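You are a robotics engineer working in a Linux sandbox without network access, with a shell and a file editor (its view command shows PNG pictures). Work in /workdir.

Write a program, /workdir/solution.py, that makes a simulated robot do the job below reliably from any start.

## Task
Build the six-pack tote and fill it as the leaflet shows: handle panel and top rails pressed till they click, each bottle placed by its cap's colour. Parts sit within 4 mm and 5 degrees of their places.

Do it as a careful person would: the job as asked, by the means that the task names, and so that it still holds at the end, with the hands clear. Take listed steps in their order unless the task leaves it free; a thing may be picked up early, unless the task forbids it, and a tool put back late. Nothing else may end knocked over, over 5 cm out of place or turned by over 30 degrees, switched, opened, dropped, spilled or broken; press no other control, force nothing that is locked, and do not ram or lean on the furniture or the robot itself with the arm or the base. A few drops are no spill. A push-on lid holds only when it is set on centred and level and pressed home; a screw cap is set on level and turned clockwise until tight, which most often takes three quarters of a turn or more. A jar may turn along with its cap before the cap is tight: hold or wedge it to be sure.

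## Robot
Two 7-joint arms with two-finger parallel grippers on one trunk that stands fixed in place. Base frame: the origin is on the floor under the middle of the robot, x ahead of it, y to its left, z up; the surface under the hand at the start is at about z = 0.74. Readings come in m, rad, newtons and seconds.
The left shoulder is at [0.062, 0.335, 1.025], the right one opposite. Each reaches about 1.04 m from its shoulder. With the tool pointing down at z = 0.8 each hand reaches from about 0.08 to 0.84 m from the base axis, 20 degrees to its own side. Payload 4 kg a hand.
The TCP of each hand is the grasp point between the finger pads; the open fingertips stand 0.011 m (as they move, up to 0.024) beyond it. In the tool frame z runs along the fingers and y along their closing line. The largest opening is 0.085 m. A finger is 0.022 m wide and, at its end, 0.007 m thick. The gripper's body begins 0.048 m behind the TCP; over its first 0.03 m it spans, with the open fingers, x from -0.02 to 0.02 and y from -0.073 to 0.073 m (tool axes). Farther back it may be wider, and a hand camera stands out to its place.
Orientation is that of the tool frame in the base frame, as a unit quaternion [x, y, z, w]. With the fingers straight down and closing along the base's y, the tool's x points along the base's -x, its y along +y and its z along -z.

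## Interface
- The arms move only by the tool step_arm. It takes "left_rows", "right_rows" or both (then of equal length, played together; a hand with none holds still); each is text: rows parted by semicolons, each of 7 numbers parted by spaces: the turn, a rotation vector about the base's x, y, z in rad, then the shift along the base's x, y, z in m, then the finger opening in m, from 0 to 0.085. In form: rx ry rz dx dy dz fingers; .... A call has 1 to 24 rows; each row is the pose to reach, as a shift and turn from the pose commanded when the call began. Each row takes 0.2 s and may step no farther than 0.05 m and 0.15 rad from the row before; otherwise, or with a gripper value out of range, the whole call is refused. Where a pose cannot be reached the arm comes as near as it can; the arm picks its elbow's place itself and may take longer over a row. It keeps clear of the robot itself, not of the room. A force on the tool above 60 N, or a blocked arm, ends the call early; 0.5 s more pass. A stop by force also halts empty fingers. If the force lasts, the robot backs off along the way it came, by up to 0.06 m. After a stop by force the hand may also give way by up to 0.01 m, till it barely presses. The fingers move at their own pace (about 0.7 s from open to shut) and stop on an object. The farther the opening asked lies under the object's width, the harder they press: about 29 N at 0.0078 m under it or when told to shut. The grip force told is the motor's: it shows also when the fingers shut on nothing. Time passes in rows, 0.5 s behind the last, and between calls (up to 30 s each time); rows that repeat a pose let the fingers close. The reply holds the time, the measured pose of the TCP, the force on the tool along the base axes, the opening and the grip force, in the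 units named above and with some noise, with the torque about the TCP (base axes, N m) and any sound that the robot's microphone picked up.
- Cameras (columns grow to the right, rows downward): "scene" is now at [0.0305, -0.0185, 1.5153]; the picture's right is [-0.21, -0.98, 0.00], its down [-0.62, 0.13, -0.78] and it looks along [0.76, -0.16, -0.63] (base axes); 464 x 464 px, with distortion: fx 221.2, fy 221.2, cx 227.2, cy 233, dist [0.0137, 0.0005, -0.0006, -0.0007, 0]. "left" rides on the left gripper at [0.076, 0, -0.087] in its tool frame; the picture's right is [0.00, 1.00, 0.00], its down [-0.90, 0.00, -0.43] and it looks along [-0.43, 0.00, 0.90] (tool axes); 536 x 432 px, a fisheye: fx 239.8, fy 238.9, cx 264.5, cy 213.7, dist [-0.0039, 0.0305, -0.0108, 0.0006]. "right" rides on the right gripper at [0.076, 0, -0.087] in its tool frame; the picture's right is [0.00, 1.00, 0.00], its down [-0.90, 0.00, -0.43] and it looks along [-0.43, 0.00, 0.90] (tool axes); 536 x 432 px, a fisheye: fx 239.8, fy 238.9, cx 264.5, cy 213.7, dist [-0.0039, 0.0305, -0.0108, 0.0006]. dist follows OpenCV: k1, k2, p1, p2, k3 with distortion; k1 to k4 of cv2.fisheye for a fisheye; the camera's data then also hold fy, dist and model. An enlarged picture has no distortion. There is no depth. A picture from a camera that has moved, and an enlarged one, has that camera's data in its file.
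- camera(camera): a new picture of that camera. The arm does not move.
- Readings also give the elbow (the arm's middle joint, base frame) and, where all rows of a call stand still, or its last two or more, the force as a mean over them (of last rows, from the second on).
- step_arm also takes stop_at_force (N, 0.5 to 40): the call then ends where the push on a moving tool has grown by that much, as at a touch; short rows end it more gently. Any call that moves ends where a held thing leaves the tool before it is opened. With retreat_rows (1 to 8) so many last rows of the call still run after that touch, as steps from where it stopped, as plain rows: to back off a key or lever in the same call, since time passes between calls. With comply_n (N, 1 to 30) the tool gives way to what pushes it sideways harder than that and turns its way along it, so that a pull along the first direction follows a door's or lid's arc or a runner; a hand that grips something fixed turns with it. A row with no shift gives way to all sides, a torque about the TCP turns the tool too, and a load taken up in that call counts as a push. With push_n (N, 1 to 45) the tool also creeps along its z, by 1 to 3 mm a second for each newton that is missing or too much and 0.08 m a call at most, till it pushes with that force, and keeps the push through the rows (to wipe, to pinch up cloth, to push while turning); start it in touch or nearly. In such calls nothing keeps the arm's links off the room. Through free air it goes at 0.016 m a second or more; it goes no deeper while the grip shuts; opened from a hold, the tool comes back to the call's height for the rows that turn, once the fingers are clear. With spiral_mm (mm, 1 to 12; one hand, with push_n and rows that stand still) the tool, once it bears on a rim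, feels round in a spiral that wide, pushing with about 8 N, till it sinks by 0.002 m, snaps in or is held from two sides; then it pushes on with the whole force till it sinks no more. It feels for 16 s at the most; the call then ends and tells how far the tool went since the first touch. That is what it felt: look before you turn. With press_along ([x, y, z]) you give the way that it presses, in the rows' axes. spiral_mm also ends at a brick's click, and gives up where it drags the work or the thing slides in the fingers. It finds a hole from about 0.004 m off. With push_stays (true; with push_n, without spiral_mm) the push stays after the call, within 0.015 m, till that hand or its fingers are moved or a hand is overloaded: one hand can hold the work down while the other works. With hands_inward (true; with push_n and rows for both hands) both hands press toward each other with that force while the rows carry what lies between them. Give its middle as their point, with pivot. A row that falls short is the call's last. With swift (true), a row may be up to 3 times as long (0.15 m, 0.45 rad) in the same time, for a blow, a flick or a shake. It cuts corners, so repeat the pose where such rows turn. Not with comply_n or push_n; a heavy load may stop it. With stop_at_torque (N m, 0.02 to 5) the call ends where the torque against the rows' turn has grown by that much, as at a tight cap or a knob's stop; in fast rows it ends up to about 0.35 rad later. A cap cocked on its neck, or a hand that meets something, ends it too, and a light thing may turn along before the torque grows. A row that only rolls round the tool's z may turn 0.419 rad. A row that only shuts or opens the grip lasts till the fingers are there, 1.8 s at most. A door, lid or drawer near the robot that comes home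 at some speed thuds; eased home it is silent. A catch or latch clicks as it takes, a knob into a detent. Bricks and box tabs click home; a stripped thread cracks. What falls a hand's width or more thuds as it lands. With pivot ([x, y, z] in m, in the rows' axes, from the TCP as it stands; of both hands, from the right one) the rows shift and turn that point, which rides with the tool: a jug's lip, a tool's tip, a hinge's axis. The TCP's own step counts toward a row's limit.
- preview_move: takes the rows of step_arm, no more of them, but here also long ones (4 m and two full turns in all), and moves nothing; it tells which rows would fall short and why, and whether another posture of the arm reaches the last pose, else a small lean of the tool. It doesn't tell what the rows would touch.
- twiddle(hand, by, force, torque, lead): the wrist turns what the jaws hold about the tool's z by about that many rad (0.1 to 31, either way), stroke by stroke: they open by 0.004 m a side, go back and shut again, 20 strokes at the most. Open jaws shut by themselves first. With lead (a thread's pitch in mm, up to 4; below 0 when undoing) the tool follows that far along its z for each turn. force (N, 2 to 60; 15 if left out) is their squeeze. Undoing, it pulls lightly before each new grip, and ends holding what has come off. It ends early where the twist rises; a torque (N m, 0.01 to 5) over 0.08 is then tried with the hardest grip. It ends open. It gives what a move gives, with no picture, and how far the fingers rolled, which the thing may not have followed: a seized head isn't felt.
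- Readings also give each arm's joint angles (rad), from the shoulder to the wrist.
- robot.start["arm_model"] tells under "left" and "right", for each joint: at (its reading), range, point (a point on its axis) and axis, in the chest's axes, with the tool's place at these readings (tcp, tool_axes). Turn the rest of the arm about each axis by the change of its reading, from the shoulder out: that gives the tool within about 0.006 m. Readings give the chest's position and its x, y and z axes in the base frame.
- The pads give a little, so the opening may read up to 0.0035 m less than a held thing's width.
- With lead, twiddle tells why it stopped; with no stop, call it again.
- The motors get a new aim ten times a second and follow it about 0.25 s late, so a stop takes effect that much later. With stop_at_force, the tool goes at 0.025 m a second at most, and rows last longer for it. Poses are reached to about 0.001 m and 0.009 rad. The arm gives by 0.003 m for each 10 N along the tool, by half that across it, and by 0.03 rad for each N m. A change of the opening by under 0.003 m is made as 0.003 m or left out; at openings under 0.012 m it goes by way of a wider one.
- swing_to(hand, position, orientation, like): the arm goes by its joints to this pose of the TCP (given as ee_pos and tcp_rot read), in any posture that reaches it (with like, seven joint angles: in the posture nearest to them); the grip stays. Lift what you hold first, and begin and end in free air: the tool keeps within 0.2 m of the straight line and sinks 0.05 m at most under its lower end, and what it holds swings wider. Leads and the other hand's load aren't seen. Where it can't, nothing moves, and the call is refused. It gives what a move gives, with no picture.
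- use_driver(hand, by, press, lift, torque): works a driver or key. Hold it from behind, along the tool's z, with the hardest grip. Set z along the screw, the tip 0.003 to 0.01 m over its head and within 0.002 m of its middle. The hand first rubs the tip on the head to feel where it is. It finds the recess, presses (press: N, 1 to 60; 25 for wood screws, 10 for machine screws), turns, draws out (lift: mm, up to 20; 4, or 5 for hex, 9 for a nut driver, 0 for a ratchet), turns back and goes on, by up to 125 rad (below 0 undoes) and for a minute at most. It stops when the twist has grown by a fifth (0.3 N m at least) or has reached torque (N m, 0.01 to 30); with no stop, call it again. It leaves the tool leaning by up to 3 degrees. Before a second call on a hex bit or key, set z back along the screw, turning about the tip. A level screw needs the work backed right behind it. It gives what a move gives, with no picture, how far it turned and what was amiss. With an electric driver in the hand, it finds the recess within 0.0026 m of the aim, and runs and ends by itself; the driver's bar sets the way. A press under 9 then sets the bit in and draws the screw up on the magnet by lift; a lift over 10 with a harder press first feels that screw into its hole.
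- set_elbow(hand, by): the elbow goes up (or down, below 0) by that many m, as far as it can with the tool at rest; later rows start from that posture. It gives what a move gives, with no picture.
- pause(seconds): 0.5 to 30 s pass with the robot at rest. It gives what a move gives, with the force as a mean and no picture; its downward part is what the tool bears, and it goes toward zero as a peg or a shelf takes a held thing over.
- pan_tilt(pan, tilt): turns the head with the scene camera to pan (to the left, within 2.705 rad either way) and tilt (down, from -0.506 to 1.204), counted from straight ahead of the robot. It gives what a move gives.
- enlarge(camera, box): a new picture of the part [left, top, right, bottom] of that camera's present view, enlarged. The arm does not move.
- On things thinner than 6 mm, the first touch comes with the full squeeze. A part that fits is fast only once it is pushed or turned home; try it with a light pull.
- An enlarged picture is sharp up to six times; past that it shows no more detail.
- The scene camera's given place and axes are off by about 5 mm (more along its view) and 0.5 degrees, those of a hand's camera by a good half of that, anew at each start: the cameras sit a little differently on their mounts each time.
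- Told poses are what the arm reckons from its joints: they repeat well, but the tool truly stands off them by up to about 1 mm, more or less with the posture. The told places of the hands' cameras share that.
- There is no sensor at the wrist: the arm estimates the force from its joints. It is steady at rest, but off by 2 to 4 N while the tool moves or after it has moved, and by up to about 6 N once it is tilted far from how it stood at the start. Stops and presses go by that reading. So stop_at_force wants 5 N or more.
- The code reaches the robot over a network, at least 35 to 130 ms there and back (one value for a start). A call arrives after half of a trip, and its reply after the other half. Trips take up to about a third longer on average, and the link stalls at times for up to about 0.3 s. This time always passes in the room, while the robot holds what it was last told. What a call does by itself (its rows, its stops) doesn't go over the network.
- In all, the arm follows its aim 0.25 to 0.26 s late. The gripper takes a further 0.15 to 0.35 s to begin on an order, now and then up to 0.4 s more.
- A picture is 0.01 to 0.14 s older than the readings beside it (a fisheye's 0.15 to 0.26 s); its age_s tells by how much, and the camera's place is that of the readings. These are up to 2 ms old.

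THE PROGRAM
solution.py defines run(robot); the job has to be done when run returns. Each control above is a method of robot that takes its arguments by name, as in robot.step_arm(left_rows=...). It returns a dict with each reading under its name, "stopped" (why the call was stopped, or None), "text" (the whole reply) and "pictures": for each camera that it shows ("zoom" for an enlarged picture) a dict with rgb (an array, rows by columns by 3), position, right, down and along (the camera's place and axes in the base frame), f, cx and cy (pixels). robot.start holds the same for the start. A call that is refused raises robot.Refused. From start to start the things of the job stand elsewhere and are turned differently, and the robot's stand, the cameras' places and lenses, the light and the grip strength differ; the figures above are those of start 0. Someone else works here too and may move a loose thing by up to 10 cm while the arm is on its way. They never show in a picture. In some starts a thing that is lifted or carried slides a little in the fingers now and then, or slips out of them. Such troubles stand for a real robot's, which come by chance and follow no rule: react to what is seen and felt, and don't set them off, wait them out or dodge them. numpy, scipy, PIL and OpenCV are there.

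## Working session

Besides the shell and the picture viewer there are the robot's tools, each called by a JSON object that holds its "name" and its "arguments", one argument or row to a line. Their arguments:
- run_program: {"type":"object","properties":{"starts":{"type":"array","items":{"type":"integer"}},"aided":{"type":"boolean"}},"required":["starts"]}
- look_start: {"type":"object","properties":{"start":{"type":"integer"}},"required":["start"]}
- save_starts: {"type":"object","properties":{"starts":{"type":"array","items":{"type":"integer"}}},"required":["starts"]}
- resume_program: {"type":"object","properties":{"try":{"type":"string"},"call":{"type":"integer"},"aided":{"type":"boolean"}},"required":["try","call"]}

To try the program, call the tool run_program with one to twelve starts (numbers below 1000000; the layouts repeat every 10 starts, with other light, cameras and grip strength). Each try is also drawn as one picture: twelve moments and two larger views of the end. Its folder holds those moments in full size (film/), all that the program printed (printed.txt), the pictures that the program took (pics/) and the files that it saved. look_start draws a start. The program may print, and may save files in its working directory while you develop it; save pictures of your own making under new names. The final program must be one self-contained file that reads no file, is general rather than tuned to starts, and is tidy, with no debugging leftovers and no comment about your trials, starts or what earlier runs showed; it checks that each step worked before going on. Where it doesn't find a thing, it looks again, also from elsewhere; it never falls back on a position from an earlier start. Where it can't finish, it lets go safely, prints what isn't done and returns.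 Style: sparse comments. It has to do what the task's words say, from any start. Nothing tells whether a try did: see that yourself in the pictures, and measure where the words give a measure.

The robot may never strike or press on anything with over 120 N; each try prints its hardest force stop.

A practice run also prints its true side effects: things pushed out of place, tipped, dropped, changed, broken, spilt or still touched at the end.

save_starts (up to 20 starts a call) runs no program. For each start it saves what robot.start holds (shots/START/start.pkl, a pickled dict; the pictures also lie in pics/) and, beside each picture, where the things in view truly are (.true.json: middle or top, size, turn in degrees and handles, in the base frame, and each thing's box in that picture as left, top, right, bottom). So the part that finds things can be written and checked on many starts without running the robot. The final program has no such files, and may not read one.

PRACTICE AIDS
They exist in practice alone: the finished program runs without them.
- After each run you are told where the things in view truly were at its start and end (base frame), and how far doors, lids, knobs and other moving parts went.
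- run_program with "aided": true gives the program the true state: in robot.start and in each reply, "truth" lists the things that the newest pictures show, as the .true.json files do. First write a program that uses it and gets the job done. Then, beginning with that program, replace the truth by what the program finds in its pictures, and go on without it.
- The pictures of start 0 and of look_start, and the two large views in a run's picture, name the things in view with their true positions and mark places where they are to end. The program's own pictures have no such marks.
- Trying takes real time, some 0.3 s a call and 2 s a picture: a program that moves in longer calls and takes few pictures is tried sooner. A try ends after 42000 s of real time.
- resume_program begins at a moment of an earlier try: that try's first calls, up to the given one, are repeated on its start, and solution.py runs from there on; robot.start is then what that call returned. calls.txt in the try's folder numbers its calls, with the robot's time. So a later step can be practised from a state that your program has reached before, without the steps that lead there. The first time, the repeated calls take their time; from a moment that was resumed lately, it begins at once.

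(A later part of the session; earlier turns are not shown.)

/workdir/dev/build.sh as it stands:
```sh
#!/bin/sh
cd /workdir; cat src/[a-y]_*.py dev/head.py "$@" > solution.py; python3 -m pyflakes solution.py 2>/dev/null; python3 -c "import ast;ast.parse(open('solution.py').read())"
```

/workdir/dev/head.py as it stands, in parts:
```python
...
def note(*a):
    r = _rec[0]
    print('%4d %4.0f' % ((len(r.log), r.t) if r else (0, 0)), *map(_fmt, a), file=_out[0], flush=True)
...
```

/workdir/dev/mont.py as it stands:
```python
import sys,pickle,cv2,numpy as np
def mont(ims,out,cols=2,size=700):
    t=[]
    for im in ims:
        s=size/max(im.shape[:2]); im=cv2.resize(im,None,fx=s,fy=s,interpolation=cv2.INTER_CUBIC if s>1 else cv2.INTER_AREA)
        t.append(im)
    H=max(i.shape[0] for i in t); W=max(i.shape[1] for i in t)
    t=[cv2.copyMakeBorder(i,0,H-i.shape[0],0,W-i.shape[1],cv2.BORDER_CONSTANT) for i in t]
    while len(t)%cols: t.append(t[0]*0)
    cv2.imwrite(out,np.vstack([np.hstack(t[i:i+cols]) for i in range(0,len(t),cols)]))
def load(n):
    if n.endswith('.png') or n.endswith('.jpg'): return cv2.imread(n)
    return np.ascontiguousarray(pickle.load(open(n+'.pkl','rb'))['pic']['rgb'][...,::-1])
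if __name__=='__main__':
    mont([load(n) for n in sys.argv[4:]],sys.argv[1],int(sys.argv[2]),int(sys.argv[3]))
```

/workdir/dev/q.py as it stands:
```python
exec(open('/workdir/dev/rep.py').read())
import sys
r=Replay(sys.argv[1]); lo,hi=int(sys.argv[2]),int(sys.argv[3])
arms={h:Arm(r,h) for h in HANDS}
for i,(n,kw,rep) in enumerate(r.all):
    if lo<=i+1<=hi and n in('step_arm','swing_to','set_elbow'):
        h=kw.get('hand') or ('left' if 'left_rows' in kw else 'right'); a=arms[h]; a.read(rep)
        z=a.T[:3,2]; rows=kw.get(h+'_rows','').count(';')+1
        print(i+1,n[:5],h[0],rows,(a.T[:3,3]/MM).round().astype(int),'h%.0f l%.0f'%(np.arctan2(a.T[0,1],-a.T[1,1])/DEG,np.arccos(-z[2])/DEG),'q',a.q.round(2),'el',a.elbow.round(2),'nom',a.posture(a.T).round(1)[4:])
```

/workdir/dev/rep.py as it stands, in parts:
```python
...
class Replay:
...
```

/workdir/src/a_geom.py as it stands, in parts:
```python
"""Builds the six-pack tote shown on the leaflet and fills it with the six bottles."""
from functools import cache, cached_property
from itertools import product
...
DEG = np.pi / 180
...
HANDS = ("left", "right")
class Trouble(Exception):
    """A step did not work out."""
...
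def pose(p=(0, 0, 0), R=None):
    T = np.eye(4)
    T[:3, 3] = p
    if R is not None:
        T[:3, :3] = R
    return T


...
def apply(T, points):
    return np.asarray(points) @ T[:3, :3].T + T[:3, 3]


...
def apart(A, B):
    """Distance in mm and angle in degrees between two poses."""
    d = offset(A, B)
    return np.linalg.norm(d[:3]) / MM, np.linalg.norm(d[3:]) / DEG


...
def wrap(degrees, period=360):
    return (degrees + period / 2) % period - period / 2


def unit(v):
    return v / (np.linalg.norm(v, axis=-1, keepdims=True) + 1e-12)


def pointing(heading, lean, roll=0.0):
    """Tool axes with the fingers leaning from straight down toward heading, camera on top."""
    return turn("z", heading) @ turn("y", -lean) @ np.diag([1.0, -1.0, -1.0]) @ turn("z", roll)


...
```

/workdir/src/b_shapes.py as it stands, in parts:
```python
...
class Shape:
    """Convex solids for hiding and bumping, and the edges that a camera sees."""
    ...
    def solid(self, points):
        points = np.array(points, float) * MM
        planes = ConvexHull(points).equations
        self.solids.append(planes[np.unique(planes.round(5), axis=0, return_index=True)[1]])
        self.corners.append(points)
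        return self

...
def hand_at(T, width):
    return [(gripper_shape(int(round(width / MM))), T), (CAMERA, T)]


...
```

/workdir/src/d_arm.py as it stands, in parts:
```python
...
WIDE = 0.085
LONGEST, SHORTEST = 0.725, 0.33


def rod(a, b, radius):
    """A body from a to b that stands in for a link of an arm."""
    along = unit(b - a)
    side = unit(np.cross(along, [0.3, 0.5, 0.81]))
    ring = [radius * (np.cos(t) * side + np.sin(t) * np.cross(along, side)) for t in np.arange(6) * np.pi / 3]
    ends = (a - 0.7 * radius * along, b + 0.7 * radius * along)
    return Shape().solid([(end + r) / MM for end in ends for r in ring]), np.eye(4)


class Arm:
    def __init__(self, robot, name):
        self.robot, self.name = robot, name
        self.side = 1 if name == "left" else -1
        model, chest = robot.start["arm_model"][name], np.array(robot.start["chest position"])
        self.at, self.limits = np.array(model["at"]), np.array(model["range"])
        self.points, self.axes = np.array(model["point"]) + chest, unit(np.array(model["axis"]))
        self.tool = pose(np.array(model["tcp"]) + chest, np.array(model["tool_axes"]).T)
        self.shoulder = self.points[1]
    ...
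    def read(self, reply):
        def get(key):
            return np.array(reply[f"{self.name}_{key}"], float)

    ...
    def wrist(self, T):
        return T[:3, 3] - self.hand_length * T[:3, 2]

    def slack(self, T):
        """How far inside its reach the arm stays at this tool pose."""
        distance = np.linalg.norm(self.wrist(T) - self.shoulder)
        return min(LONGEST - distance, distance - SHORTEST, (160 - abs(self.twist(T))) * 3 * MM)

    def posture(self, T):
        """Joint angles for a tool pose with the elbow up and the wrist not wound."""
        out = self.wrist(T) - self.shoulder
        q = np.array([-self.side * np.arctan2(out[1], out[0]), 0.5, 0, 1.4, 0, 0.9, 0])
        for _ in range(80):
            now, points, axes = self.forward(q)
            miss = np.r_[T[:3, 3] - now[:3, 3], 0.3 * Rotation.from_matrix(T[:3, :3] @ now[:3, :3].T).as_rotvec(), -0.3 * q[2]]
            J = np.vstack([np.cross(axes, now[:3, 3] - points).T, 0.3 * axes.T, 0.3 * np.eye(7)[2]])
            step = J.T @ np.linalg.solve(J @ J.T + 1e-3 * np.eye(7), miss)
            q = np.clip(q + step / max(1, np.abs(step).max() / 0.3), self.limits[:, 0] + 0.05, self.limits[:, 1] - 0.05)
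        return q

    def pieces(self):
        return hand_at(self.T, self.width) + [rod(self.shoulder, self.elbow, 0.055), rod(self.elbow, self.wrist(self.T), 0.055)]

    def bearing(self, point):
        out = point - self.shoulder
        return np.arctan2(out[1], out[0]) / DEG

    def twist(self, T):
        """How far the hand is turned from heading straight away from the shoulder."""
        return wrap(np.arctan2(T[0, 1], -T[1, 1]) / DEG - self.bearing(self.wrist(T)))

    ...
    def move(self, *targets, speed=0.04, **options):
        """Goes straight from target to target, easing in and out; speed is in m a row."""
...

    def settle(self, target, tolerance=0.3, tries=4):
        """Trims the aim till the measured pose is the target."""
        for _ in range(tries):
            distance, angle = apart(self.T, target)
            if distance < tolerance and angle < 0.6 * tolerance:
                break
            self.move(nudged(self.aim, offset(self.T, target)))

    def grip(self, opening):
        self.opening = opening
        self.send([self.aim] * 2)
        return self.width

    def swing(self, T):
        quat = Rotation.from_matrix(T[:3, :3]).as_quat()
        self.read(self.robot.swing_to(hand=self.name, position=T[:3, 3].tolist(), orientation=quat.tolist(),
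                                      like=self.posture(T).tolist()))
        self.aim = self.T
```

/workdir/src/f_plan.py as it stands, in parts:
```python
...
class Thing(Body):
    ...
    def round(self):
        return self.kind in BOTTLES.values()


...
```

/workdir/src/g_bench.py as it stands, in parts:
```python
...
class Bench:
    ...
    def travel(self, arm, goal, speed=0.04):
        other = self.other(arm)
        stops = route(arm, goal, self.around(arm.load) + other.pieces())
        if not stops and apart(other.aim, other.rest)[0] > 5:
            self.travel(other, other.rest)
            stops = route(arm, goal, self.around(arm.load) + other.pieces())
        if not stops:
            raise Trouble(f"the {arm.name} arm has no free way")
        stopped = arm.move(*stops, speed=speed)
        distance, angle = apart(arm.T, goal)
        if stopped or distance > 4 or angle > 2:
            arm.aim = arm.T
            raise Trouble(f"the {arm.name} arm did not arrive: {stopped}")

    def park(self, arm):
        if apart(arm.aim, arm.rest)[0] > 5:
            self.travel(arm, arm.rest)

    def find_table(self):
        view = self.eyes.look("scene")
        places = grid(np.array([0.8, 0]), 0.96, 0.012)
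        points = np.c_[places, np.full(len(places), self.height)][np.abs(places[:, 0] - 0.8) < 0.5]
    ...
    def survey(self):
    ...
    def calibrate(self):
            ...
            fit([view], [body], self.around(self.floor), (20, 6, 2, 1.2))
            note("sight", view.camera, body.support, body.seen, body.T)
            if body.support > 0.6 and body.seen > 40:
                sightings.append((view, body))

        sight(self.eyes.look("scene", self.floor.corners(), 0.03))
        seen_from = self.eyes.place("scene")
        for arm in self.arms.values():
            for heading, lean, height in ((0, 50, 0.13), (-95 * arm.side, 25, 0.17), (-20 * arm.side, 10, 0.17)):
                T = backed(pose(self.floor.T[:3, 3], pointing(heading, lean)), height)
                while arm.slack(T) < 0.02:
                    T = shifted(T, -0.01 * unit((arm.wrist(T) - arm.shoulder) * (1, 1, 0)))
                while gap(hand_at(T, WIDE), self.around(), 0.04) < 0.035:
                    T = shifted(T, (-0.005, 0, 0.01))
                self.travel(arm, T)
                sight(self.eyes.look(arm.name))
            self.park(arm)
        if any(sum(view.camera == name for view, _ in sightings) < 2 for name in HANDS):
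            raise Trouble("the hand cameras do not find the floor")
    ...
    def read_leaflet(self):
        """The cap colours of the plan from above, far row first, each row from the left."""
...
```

View /workdir/start0/pics/000_scene.png

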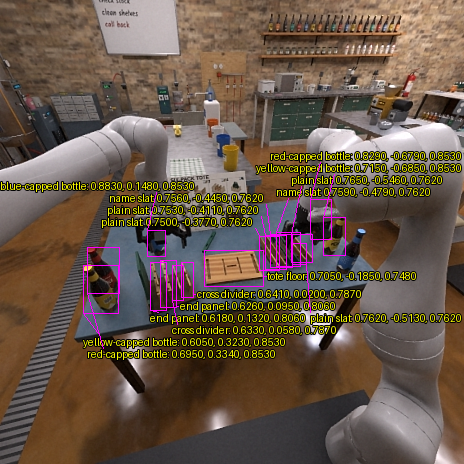

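```bash
cd /workdir && cat dev/off.py; ls runs/010_start24 runs/010_start24/film; python3 dev/q.py runs/010_start24 0 200 | cut -c1-170; python3 - <<'E'
import pickle,numpy as np
np.set_printoptions(precision=3,suppress=True,linewidth=200)
s=pickle.load(open('shots/0/start.pkl','rb'))
for h in('left','right'):
    m=s['arm_model'][h]
    for k,v in m.items(): print(h,k,np.array(v).tolist())
print(s['text'][:3000])
E
```

```text
import pickle,glob,time
for f in sorted(glob.glob('/workdir/src/[a-y]_*.py')): exec(compile(open(f).read(),f,'exec'))
exec(open('/workdir/dev/mont.py').read().split("if __name__")[0])
np.set_printoptions(precision=3,suppress=True,linewidth=200)
def L(n): return pickle.load(open(n+'.pkl','rb'))
def tool(d,h): return pose(d['state'][h+'_ee_pos'],Rotation.from_quat(d['state'][h+'_tcp_rot']).as_matrix())
def V(n,mount=np.zeros(6)):
    d=L(n); bl=[(gripper_shape(int(1000*d["state"][h+"_gripper_width"])),tool(d,h)) for h in HANDS]
    v=View(d['pic'],d['cam'],mount,blockers=bl); v.d=d; return v
def draw(view,bodies,others=(),s=2,gain=1.2):
    im=cv2.resize(np.clip(view.picture['rgb'][...,::-1]*gain,0,255).astype(np.uint8),None,fx=s,fy=s,interpolation=cv2.INTER_CUBIC)
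    obs=[p for b in bodies for p in b.placed()]+list(others)
    for b in bodies:
        e=Edges(b,view,obs,1.5,7)
        if not e.count: continue
        ok=((np.abs(e.steps)<1.5*np.hypot(.6,.3*e.scale)[:,None])*e.strength).max(1)>.25
        for p,o in zip(e.pixels,ok): cv2.circle(im,tuple(np.round(((p+.5)*s-.5)*8).astype(int)),10,(0,255,0) if o else (0,0,255),-1,cv2.LINE_AA,3)
    return im
def residuals(views,body,others=(),minn=3):
    """per model edge: mean outward residual in mm"""
    for shape,T in body.placed():
        E=np.array(shape.edges); out={}
        for v in views:
            e=Edges(body,v,body.placed()+list(others),1.5,4)
            if not e.count: continue
            P=apply(inv(T),e.points)
            w=e.strength*np.exp(-.5*(e.steps/(1.0*e.scale[:,None]))**2); k=w.argmax(1); r=e.steps[np.arange(e.count),k]/e.scale; ok=w.max(1)>.25
            for i,(a,b,n1,n2) in enumerate(E):
                t=np.clip((P-a)@(b-a)/np.sum((b-a)**2),0,1); on=(np.linalg.norm(a+t[:,None]*(b-a)-P,axis=1)<1e-5)&ok
                if on.sum()>=minn: out.setdefault(i,[]).append('%+.2f(%d)'%(np.median(r[on]),on.sum()))
        for i in sorted(out): print(np.round(E[i,0]/MM,1),np.round(E[i,1]/MM,1),' '.join(out[i]))
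def show(T): return '[%.1f %.1f %.1f] rpy %s'%(*(T[:3,3]/MM),np.round(Rotation.from_matrix(T[:3,:3]).as_euler('xyz',degrees=True),2))
runs/010_start24:
calls.txt
film
film.png
log.pkl
notes.txt
pics
printed.txt
solution.py
world.pkl

runs/010_start24/film:
00_0s.png
01_13s.png
02_26s.png
03_27s.png
04_35s.png
05_42s.png
06_57s.png
07_65s.png
08_72s.png
09_79s.png
10_90s.png
11_90s.png
1 step_ l 14 [ 420  300 1150] h180 l0 q [ 0.15  0.11  0.08  1.41 -0.01  1.62  3.07] el [0.11 0.33 1.44] nom [0.  1.6 3. ]
2 swing l 1 [ 400  601 1150] h35 l20 q [-0.5   0.03  0.2   1.56 -0.03  1.21  0.09] el [0.07 0.34 1.44] nom [-0.   1.2  0.1]
3 step_ r 14 [ 420 -300 1150] h180 l0 q [ 1.09  0.2   1.27  1.43 -0.19  1.65 -2.98] el [ 0.11 -0.26  1.44] nom [0.  1.6 3. ]
4 swing r 1 [ 400 -600 1150] h-35 l20 q [-0.4   0.03  0.31  1.56 -0.05  1.22  0.1 ] el [ 0.07 -0.34  1.45] nom [-0.   1.2  0.1]
10 step_ l 13 [456 180 988] h17 l36 q [ 0.2   0.19 -0.61  2.11  0.97  0.81 -1.75] el [0.13 0.32 1.44] nom [ 0.9  0.7 -1.6]
11 step_ l 13 [ 656 -205  840] h-0 l50 q [ 0.8   1.17 -0.43  1.01  1.49  0.99 -1.8 ] el [0.33 0.06 1.19] nom [ 1.1  0.8 -1.7]
13 step_ l 16 [671 -91 910] h-95 l25 q [ 0.22  1.29 -1.33  0.54  0.87  1.42  0.92] el [0.46 0.25 1.15] nom [-0.4  1.3  1.3]
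15 step_ l 13 [ 627 -111  924] h-20 l10 q [ 0.46  1.12 -0.95  0.64  0.92  1.46 -0.62] el [0.4  0.17 1.21] nom [ 0.1  1.3 -0.3]
17 step_ l 12 [ 434  244 1037] h7 l15 q [-0.89  0.25 -1.42  1.87  0.45  1.06 -0.82] el [0.11 0.41 1.43] nom [ 0.1  1.  -0.5]
18 step_ l 12 [ 400  600 1150] h35 l20 q [-1.81  0.49 -1.75  1.52  0.65  1.39 -0.51] el [0.   0.51 1.4 ] nom [-0.   1.2  0.1]
19 step_ r 16 [ 656 -203  840] h0 l50 q [ 0.9   0.9   0.83  2.11  0.36 -0.54 -0.96] el [ 0.27 -0.08  1.28] nom [-0.5 -0.6  0.2]
21 step_ r 16 [ 731 -272  910] h95 l25 q [ 0.04  1.1   0.58  0.6   2.22 -1.67 -1.21] el [ 0.44 -0.32  1.21] nom [-0.4  1.6  1.8]
23 step_ r 13 [ 728 -214  923] h20 l10 q [ 0.52  0.98  0.99  0.98  2.27 -1.35 -2.54] el [ 0.37 -0.16  1.25] nom [-0.   1.2  0.2]
25 step_ r 15 [ 400 -600 1150] h-35 l20 q [ 0.65  0.36  1.85  1.59  2.6  -1.35 -2.54] el [ 0.19 -0.25  1.42] nom [-0.   1.2  0.1]
41 step_ r 17 [ 746 -193  830] h-5 l25 q [ 0.79  1.13  1.16  1.36  1.94 -0.89 -2.74] el [ 0.34 -0.06  1.2 ] nom [ 0.3  0.5 -0.6]
43 step_ r 2 [ 745 -193  777] h-4 l25 q [ 0.77  1.19  1.09  1.39  1.86 -0.8  -2.67] el [ 0.35 -0.06  1.18] nom [ 0.4  0.4 -0.6]
44 step_ r 13 [ 745 -193  770] h-4 l25 q [ 0.76  1.2   1.07  1.39  1.85 -0.79 -2.66] el [ 0.35 -0.06  1.17] nom [ 0.3  0.4 -0.6]
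45 step_ r 1 [ 745 -193  770] h-4 l25 q [ 0.76  1.2   1.07  1.39  1.84 -0.78 -2.65] el [ 0.35 -0.06  1.17] nom [ 0.4  0.4 -0.6]
46 step_ r 6 [ 710 -193  770] h-0 l26 q [ 0.79  1.13  1.02  1.55  1.77 -0.72 -2.44] el [ 0.33 -0.06  1.2 ] nom [ 0.4  0.3 -0.6]
47 step_ r 2 [ 708 -193  827] h-0 l25 q [ 0.83  1.05  1.1   1.53  1.9  -0.8  -2.54] el [ 0.32 -0.07  1.23] nom [ 0.3  0.4 -0.5]
49 step_ r 7 [ 833 -204  827] h-16 l35 q [ 0.78  1.46  1.58  1.12  1.63 -1.02 -3.07] el [ 0.37 -0.04  1.07] nom [ 0.6  0.6 -1. ]
left at [0.35901, 0.64088, -0.37507, 0.91769, 0.22061, 1.61548, 2.48744]
left range [[-3.05433, 3.05433], [-2.19911, 2.19911], [-3.05433, 3.05433], [0.03491, 2.53073], [-3.05433, 3.05433], [-2.04204, 2.04204], [-3.05433, 3.05433]]
left point [[0.06, 0.33, -0.1284], [0.0619, 0.335, 0.0], [0.1819, 0.2968, 0.1686], [0.2958, 0.2477, 0.3387], [0.4572, 0.116, 0.3495], [0.541, 0.0515, 0.3543], [0.5409, 0.0512, 0.1868]]
left axis [[0.0, 0.0, -1.0], [0.3514, 0.9362, 0.0], [0.5598, -0.2101, 0.8016], [0.6019, 0.768, -0.219], [0.7925, -0.6082, 0.0453], [0.6088, 0.7933, -0.0004], [0.0003, -0.0007, -1.0]]
left slides [False, False, False, False, False, False, False]
left tcp [0.541, 0.0511, 0.0448]
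left tool_axes [[-1.0, 0.0005, -0.0003], [0.0005, 1.0, -0.0007], [0.0003, -0.0007, -1.0]]
right at [0.51417, 0.43563, 0.92153, 1.49261, -0.34889, 1.38597, -2.71364]
right range [[-3.05433, 3.05433], [-2.19911, 2.19911], [-3.05433, 3.05433], [0.03491, 2.53073], [-3.05433, 3.05433], [-2.04204, 2.04204], [-3.05433, 3.05433]]
right point [[0.06, -0.33, -0.1284], [0.0626, -0.3347, 0.0], [0.1431, -0.2966, 0.1907], [0.2225, -0.2473, 0.3793], [0.4112, -0.3264, 0.3389], [0.5061, -0.3693, 0.3195], [0.5062, -0.3692, 0.152]]
right axis [[0.0, 0.0, 1.0], [-0.4917, 0.8707, 0.0], [-0.3675, -0.2075, -0.9066], [0.3315, 0.8815, -0.3362], [-0.895, 0.4065, 0.1835], [0.4135, 0.9105, -0.0001], [-0.0002, 0.0002, 1.0]]
right slides [False, False, False, False, False, False, False]
right tcp [0.5062, -0.3692, 0.01]
right tool_axes [[-1.0, -0.0016, -0.0002], [-0.0016, 1.0, -0.0002], [0.0002, -0.0002, -1.0]]
t: 0.0
left_ee_pos: [0.5411, 0.0511, 1.0696]
left_tcp_rot: [0.0, 1.0, 0.0, 0.0]
left_ft_force: [0.0, 0.0, 0.0]
left_ft_torque: [0.0, 0.0, 0.0]
left_gripper_width: 0.0853
left_grasp_force: 0.0
left_joint angles: [0.36, 0.641, -0.375, 0.918, 0.22, 1.616, 2.487]
left_elbow: [0.296, 0.2481, 1.3627]
right_ee_pos: [0.5063, -0.3692, 1.0349]
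right_tcp_rot: [-0.001, 1.0, 0.0, 0.0]
right_ft_force: [0.0, 0.0, 0.0]
right_ft_torque: [0.0, 0.0, 0.0]
right_gripper_width: 0.0853
right_grasp_force: 0.0
right_joint angles: [0.515, 0.436, 0.922, 1.492, -0.349, 1.386, -2.714]
right_elbow: [0.2231, -0.247, 1.4039]
chest position: [-0.0002, 0.0, 1.025]
chest axes: [[1.0, 0.0, 0.0], [0.0, 1.0, 0.0], [0.0, 0.0, 1.0]]
head pan, tilt: [-0.211, 0.681]
```

```bash
cd /workdir && cat dev/ex5.py; cat > dev/top.py <<'E'
exec(open('/workdir/dev/rep.py').read())
COL={'wood':(120,180,220),'green':(60,140,40),'rack':(40,70,110),'paper':(230,230,230),'red':(40,40,220),'yellow':(0,220,240),'blue':(220,90,30),'glass':(20,40,60),'None':(150,150,150)}
def top(pieces,rim=None,s=560,extra=()):
    im=np.full((int(.85*s),int(1.5*s),3),255,np.uint8)
    P=lambda p:np.round(np.c_[(0.62-np.asarray(p)[:,1])*s,(1.2-np.asarray(p)[:,0])*s]).astype(np.int32)
    if rim is not None: cv2.fillConvexPoly(im,P(rim),(200,190,170))
    for x in np.arange(.4,1.21,.1): cv2.line(im,(0,int((1.2-x)*s)),(im.shape[1],int((1.2-x)*s)),(220,220,220)); cv2.putText(im,'%.1f'%x,(0,int((1.2-x)*s)),0,.4,0)
    for y in np.arange(-.8,.61,.1): cv2.line(im,(int((.62-y)*s),0),(int((.62-y)*s),im.shape[0]),(220,220,220)); cv2.putText(im,'%.1f'%y,(int((.62-y)*s),im.shape[0]-3),0,.35,0)
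    L=[(apply(T,c),sh.colour) for sh,T in pieces for c in sh.corners]
    for c,col in sorted(L,key=lambda l:l[0][:,2].max()):
        h=cv2.convexHull(P(c)); cv2.fillConvexPoly(im,h,COL.get(str(col),(150,150,150))); cv2.polylines(im,[h],True,(0,0,0),1)
    return im
E
python3 - <<'E'
import pickle
d=pickle.load(open('/workdir/runs/007_start10/survey.pkl','rb'))
print(type(d), d.keys() if isinstance(d,dict) else len(d))
for k,v in d.items(): print(k, type(v), str(v)[:300])
E
```

```text
def run(robot):
    import pickle
    L, R = Arm(robot, 'left'), Arm(robot, 'right')
    log = {}
    def shot(name, cam, box=None):
        r = robot.enlarge(camera=cam, box=box) if box else robot.camera(camera=cam)
        p = dict(list(r['pictures'].values())[0]); 
        log[name] = dict(pic=p, cam=cam, L=(L.T, L.width, L.elbow), R=(R.T, R.width, R.elbow))
    park = {}
    for a in (L, R):
        a.move(pose((.42, a.side*.3, 1.15), a.T[:3, :3]))
        park[a] = pose((.4, a.side*.6, 1.15), pointing(a.side*35, 20)); a.swing(park[a])
    robot.pan_tilt(pan=-.18, tilt=.85); shot('full', 'scene')
    shot('table', 'scene', [70, 50, 390, 370])
    shot('z0', 'scene', [80, 140, 220, 280]); shot('z1', 'scene', [165, 115, 305, 255]); shot('z2', 'scene', [250, 115, 390, 255])
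    shot('leaf', 'scene', [165, 110, 275, 220])
    for a, views in ((R, [((.62,-.16,.95),0,25), ((.68,-.22,.93),70,15), ((.66,-.42,.93),0,15)]), (L, [((.62,-.10,.97),-25,35), ((.66,-.05,1.0),-80,25), ((.56,.09,1.02),0,20)])):
        for i, (p, h, l) in enumerate(views):
            T = pose(p, pointing(h, l))
            if i == 0: a.move(shifted(T, .15*UP))
            a.move(T, T); shot(f'{a.name}{i}', a.name)
        a.move(shifted(T, .15*UP)); a.move(park[a])
    pickle.dump(dict(log=log, start={k: v for k, v in robot.start.items() if k != 'pictures'}), open('survey.pkl', 'wb'))
<class 'dict'> dict_keys(['log', 'start'])
log <class 'dict'> {'full': {'pic': {'position': array([ 0.0233, -0.0145,  1.5012]), 'right': array([-0.1791, -0.9838,  0.    ]), 'down': array([-0.7378,  0.1343, -0.6615]), 'along': array([ 0.6508, -0.1185, -0.7499]), 'f': 188.0, 'cx': 227.2, 'cy': 233.0, 'fy': 187.9, 'dist': array([ 0.0137,  0.0005, -0.0006, -0.0007
start <class 'dict'> {'stopped': None, 'text': 't: 0.0\nleft_ee_pos: [0.4548, 0.0669, 1.0952]\nleft_tcp_rot: [0.001, 1.0, 0.0, 0.0]\nleft_ft_force: [0.0, 0.0, 0.0]\nleft_ft_torque: [0.0, 0.0, 0.0]\nleft_gripper_width: 0.0852\nleft_grasp_force: 0.1\nleft_joint angles: [0.379, 0.415, -0.34, 1.199, 0.136, 1.548, 2.447]\nle
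```

```bash
cd /workdir && ls runs/00[2-6]*/*.pkl | tr '\n' ' ' | sed 's#runs/##g' | cut -c1-2500; python3 - <<'E'
exec(open('/workdir/dev/off.py').read())
ims=[]
for s in (10,11,13,16):
    d=L(f'runs/007_start{s}/survey')['log']; ims.append(np.ascontiguousarray(d['z2']['pic']['rgb'][...,::-1]))
d=L(f'runs/007_start11/survey')['log']; ims+= [np.ascontiguousarray(d[k]['pic']['rgb'][...,::-1]) for k in('right2','leaf')]
mont(ims,'/tmp/a.png',3,560)
E
```

```text
003_start1/floor2_full.pkl 003_start1/floor2_z.pkl 003_start1/floor_full.pkl 003_start1/floor_z.pkl 003_start1/front_full.pkl 003_start1/front_z.pkl 003_start1/rack_full.pkl 003_start1/rack_z.pkl 003_start1/rail_full.pkl 003_start1/rail_z.pkl 003_start1/scene.pkl 003_start1/side_full.pkl 003_start1/side_z.pkl 003_start1/slats_full.pkl 003_start1/slats_z.pkl 004_start1/at_full.pkl 004_start1/at_side.pkl 004_start1/face_full.pkl 004_start1/face_z.pkl 004_start1/floor_full.pkl 004_start1/floor_s.pkl 004_start1/floor_z.pkl 004_start1/floor_z1.pkl 004_start1/floor_z2.pkl 004_start1/grip_full.pkl 004_start1/grip_z.pkl 004_start1/held_full.pkl 004_start1/pre_full.pkl 004_start1/rack_z.pkl 004_start1/rail_full.pkl 004_start1/rail_z.pkl 004_start1/scene.pkl 004_start1/scene_z.pkl 004_start1/scene_z2.pkl 004_start1/slats_z.pkl 005_start1/bottle.pkl 005_start1/bottle0.pkl 005_start1/bottle1.pkl 005_start1/div.pkl 005_start1/div0.pkl 005_start1/div1.pkl 005_start1/div2.pkl 005_start1/end.pkl 005_start1/end0.pkl 005_start1/end1.pkl 005_start1/end2.pkl 005_start1/end3.pkl 005_start1/endb.pkl 005_start1/endb0.pkl 005_start1/endb1.pkl 005_start1/g0_.pkl 005_start1/g0_0.pkl 005_start1/g24_.pkl 005_start1/g24_0.pkl 005_start1/g50_.pkl 005_start1/g50_0.pkl 005_start1/grip.pkl 005_start1/grip0.pkl 005_start1/gside.pkl 005_start1/gside0.pkl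 005_start1/handle.pkl 005_start1/handle0.pkl 005_start1/handle1.pkl 005_start1/handle2.pkl 005_start1/handle3.pkl 005_start1/handle4.pkl 005_start1/hs.pkl 005_start1/slat.pkl 005_start1/slat0.pkl 005_start1/slat1.pkl 005_start1/srack.pkl 005_start1/srack0.pkl 
```

View /tmp/a.png

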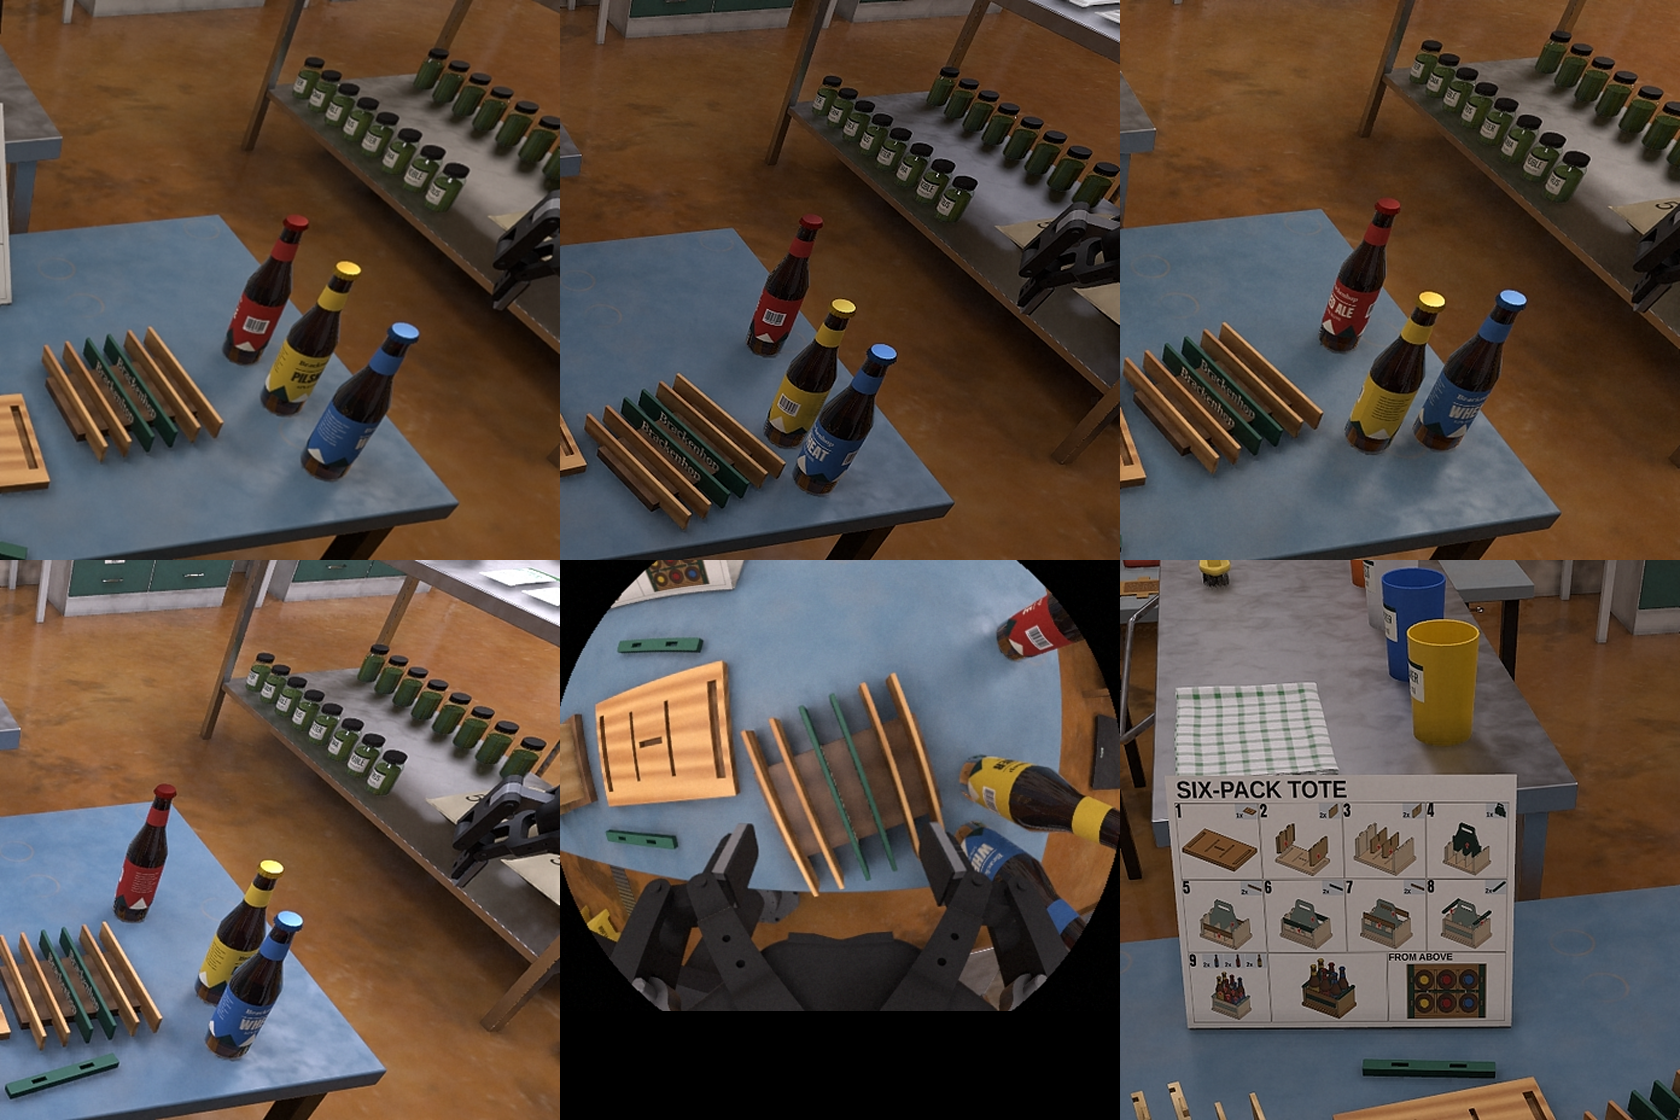

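```bash
cd /workdir && python3 dev/mont.py /tmp/a.png 3 520 runs/005_start1/srack runs/005_start1/srack0 runs/005_start1/slat runs/005_start1/slat0 runs/003_start1/slats_z runs/004_start1/slats_z; python3 - <<'E'
exec(open('/workdir/dev/off.py').read())
for n in ['runs/005_start1/srack','runs/005_start1/slat','runs/003_start1/slats_z','runs/004_start1/slats_z']:
    d=L(n); print(n,d['cam'],d['pic']['position'],d['pic']['along'])
E
```

```text
runs/005_start1/srack right [ 0.671 -0.389  1.04 ] [-0.009 -0.004 -1.   ]
runs/005_start1/slat left [0.559 0.132 1.033] [ 0.002 -1.    -0.013]
runs/003_start1/slats_z right [ 0.435 -0.401  1.129] [ 0.247  0.354 -0.902]
runs/004_start1/slats_z right [ 0.671 -0.418  1.041] [-0.004  0.001 -1.   ]
```

View /tmp/a.png

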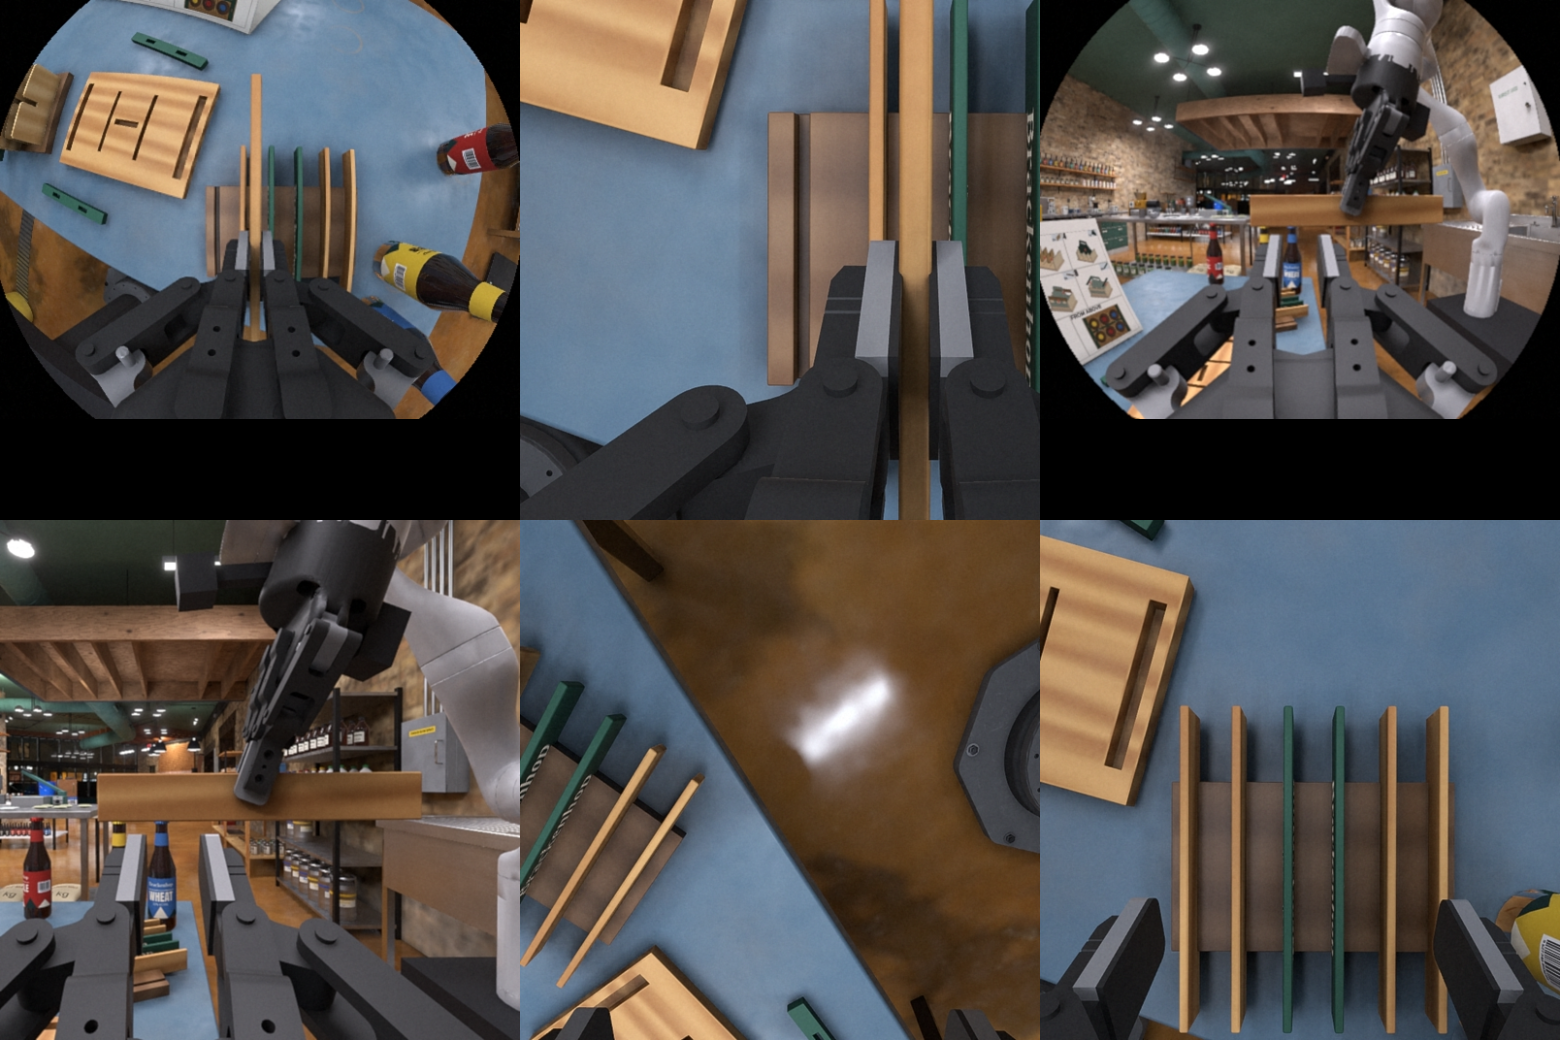

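```bash
cd /workdir && python3 - <<'E'
import re
s=open('src/d_arm.py').read()
a=s.index('def rod('); b=s.index('class Arm:')
s=s[:a]+'''def limb(a, b):
    """A link of an arm from a to b."""
    along = unit(b - a)
    side = unit(np.cross(along, [0.3, 0.5, 0.81]))
    return LIMB, pose((a + b) / 2, np.array([side, np.cross(along, side), along]).T)


'''+s[b:]
s=s.replace('''LONGEST, SHORTEST = 0.725, 0.33
''','''UPPER_ARM, FOREARM, LONGEST, SHORTEST = 0.42, 0.315, 0.725, 0.33
LIMB = Shape().solid([(55 * np.cos(a), 55 * np.sin(a), z) for a in np.arange(6) * np.pi / 3 for z in (-205, 205)])
''')
a=s.index('    def slack('); b=s.index('    def posture(')
s=s[:a]+'''    def upright(self, T):
        """With the elbow up at a tool pose: the wrist's distance, the elbow's place and the last three joint angles."""
        x, y, z = wrist = self.wrist(T) - self.shoulder
        distance, bearing = math.hypot(x, y, z), math.atan2(y, x)
        pitch = math.asin(z / distance) - math.acos(
            max(-1, min(1, (distance ** 2 + FOREARM ** 2 - UPPER_ARM ** 2) / (2 * distance * FOREARM))))
        cb, sb, cp, sp = math.cos(bearing), math.sin(bearing), math.cos(pitch), math.sin(pitch)
        forearm = np.array([[cb * cp, sb * cp, sp], [-sb, cb, 0], [-cb * sp, -sb * sp, cp]])
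        A = forearm @ T[:3, :3]
        angles = math.atan2(A[1, 2], -A[2, 2]), math.acos(max(-1, min(1, A[0, 2]))), math.atan2(A[0, 1], A[0, 0])
        return distance, self.shoulder + wrist - FOREARM * forearm[0], angles

    def slack(self, T):
        """How far inside its reach the arm stays at a tool pose, clear of its joints' ends and of a straight wrist."""
        distance, _, (roll, bend, spin) = self.upright(T)
        spare = min(2.1 - abs(roll), bend - 0.3, 1.95 - bend, 2.85 - abs(spin), (160 - abs(self.twist(T))) * DEG)
        return min(LONGEST - distance, distance - SHORTEST, 0.15 * spare)

'''+s[b:]
a=s.index('    def pieces('); b=s.index('    def bearing(')
s=s[:a]+'''    def pieces(self, T=None):
        """The hand and the arm, where they are or would be at a tool pose."""
        T, elbow = (self.T, self.elbow) if T is None else (T, self.upright(T)[1])
        return hand_at(T, self.width) + [limb(self.shoulder, elbow), limb(elbow, self.wrist(T))]

'''+s[b:]
s=s.replace('''        return np.arctan2(out[1], out[0]) / DEG

    def twist''','''        return math.atan2(out[1], out[0]) / DEG

    def twist''').replace("wrap(np.arctan2(T[0, 1], -T[1, 1]) / DEG","wrap(math.atan2(T[0, 1], -T[1, 1]) / DEG")
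a=s.index('    def settle('); b=s.index('    def grip(')
s=s[:a]+'''    def raise_elbow(self):
        if np.linalg.norm(self.elbow - self.upright(self.T)[1]) > 0.05:
            self.read(self.robot.set_elbow(hand=self.name, by=0.3))
            note("elbow", self.name, self.q, self.elbow - self.upright(self.T)[1], apart(self.T, self.aim))

    @property
    def wound(self):
        return self.q[5] < 0.1 or abs(self.q[2]) > 1.2

'''+s[b:]
open('src/d_arm.py','w').write(s)
s=open('src/a_geom.py').read()
s=s.replace('from functools','import math\nfrom functools')
open('src/a_geom.py','w').write(s)
s=open('src/g_bench.py').read()
s=s.replace('''        stopped = arm.move(*stops, speed=speed)
        distance, angle = apart(arm.T, goal)
        if stopped or distance > 4 or angle > 2:
            arm.aim = arm.T
            raise Trouble(f"the {arm.name} arm did not arrive: {stopped}")
''','''        for stop in stops:
            stopped = arm.move(stop, speed=speed)
            distance, angle = apart(arm.T, stop)
            note("went", arm.name, len(stops), stop, arm.q)
            if stopped or distance > 5 or angle > 2.5:
                arm.aim = arm.T
                raise Trouble(f"the {arm.name} arm did not arrive: {stopped}")
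            arm.raise_elbow()
''').replace('''            self.travel(arm, arm.rest)

    def find''','''            self.travel(arm, arm.rest)
        if arm.wound:
            arm.swing(arm.rest)

    def find''')
s=s.replace('''((0, 50, 0.13), (-95 * arm.side, 25, 0.17), (-20 * arm.side, 10, 0.17))''','''((20 * arm.side - 20, 45, 0.14), (-95 * arm.side, 25, 0.17), (-20 * arm.side, 10, 0.17))''')
s=s.replace('''                while arm.slack(T) < 0.02:''','''                while arm.upright(T)[0] > LONGEST - 0.02:''')
open('src/g_bench.py','w').write(s)
E
cat > dev/ex7.py <<'E'
def main(robot):
    b = Bench(robot); b.survey(); b.read_leaflet()
    for t in b.things: note(t.name, t.T)
    _pk.dump(dict(things=[(t.name, t.T, b.things.index(t.base) if t.base else None) for t in b.things], rim=b.rim, height=b.height), open('world.pkl', 'wb'))
E
python3 - <<'E'
exec(open('/workdir/dev/rep.py').read())
r=Replay('runs/010_start24'); 
for h in HANDS:
    a=Arm(r,h); print(np.linalg.norm(a.points[3]-a.points[1]),np.linalg.norm(a.points[5]-a.points[3]),a.hand_length)
    for p,hd,l in (((.66,-.2,.84),0,50),((.66,-.2,.84),-40,45),((.66,-.2,.84),65,45),((.7,-.1,.9),-95,25),((.4,.6*a.side,1.15),35*a.side,20)):
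        T=pose(p,pointing(hd,l)); print(h,p,hd,l,a.posture(T),np.array(a.upright(T)[2]),'%.3f'%a.slack(T))
E
```

```text
0.42079189630980307 0.3144707776566847 0.309500468497222
left (0.66, -0.2, 0.84) 0 50 [ 0.97  1.12 -0.    1.03  1.12  0.78 -1.73] [1.11 0.79 1.72] 0.073
left (0.66, -0.2, 0.84) -40 45 [ 0.73  0.96  0.    1.33  0.33  0.07 -0.35] [0.42 0.08 0.45] -0.033
left (0.66, -0.2, 0.84) 65 45 [ 0.97  1.81  0.    0.08  0.89  1.99 -1.39] [0.72 1.97 1.94] -0.165
left (0.7, -0.1, 0.9) -95 25 [ 0.43  1.31  0.    0.12 -0.41  1.56  1.2 ] [-0.41  1.53 -1.2 ] -0.007
left (0.4, 0.6, 1.15) 35 20 [-0.69  0.03  0.    1.55 -0.03  1.21  0.09] [-0.03  1.21 -0.08] 0.111
0.42087006308360775 0.31446007695731426 0.3095013085594309
right (0.66, -0.2, 0.84) 0 50 [ 0.34  0.74  0.    2.07 -0.49 -0.57  0.2 ] [-2.62  0.57 -2.93] -0.078
right (0.66, -0.2, 0.84) -40 45 [ 0.56  0.84 -0.    1.62  1.19  0.81 -2.18] [-1.18  0.82 -2.18] 0.078
right (0.66, -0.2, 0.84) 65 45 [-0.14  0.85 -0.    1.62 -1.18  0.82  2.18] [1.19 0.81 2.19] 0.077
right (0.7, -0.1, 0.9) -95 25 [ 0.51  1.39  0.    0.08  0.41  1.99 -2.01] [-0.39  2.   -2.04] -0.035
right (0.4, -0.6, 1.15) -35 20 [-0.69  0.03 -0.    1.55 -0.03  1.21  0.09] [0.03 1.21 0.08] 0.111
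```

```bash
cd /workdir && dev/build.sh dev/ex7.py
```

```text
(no output)
```

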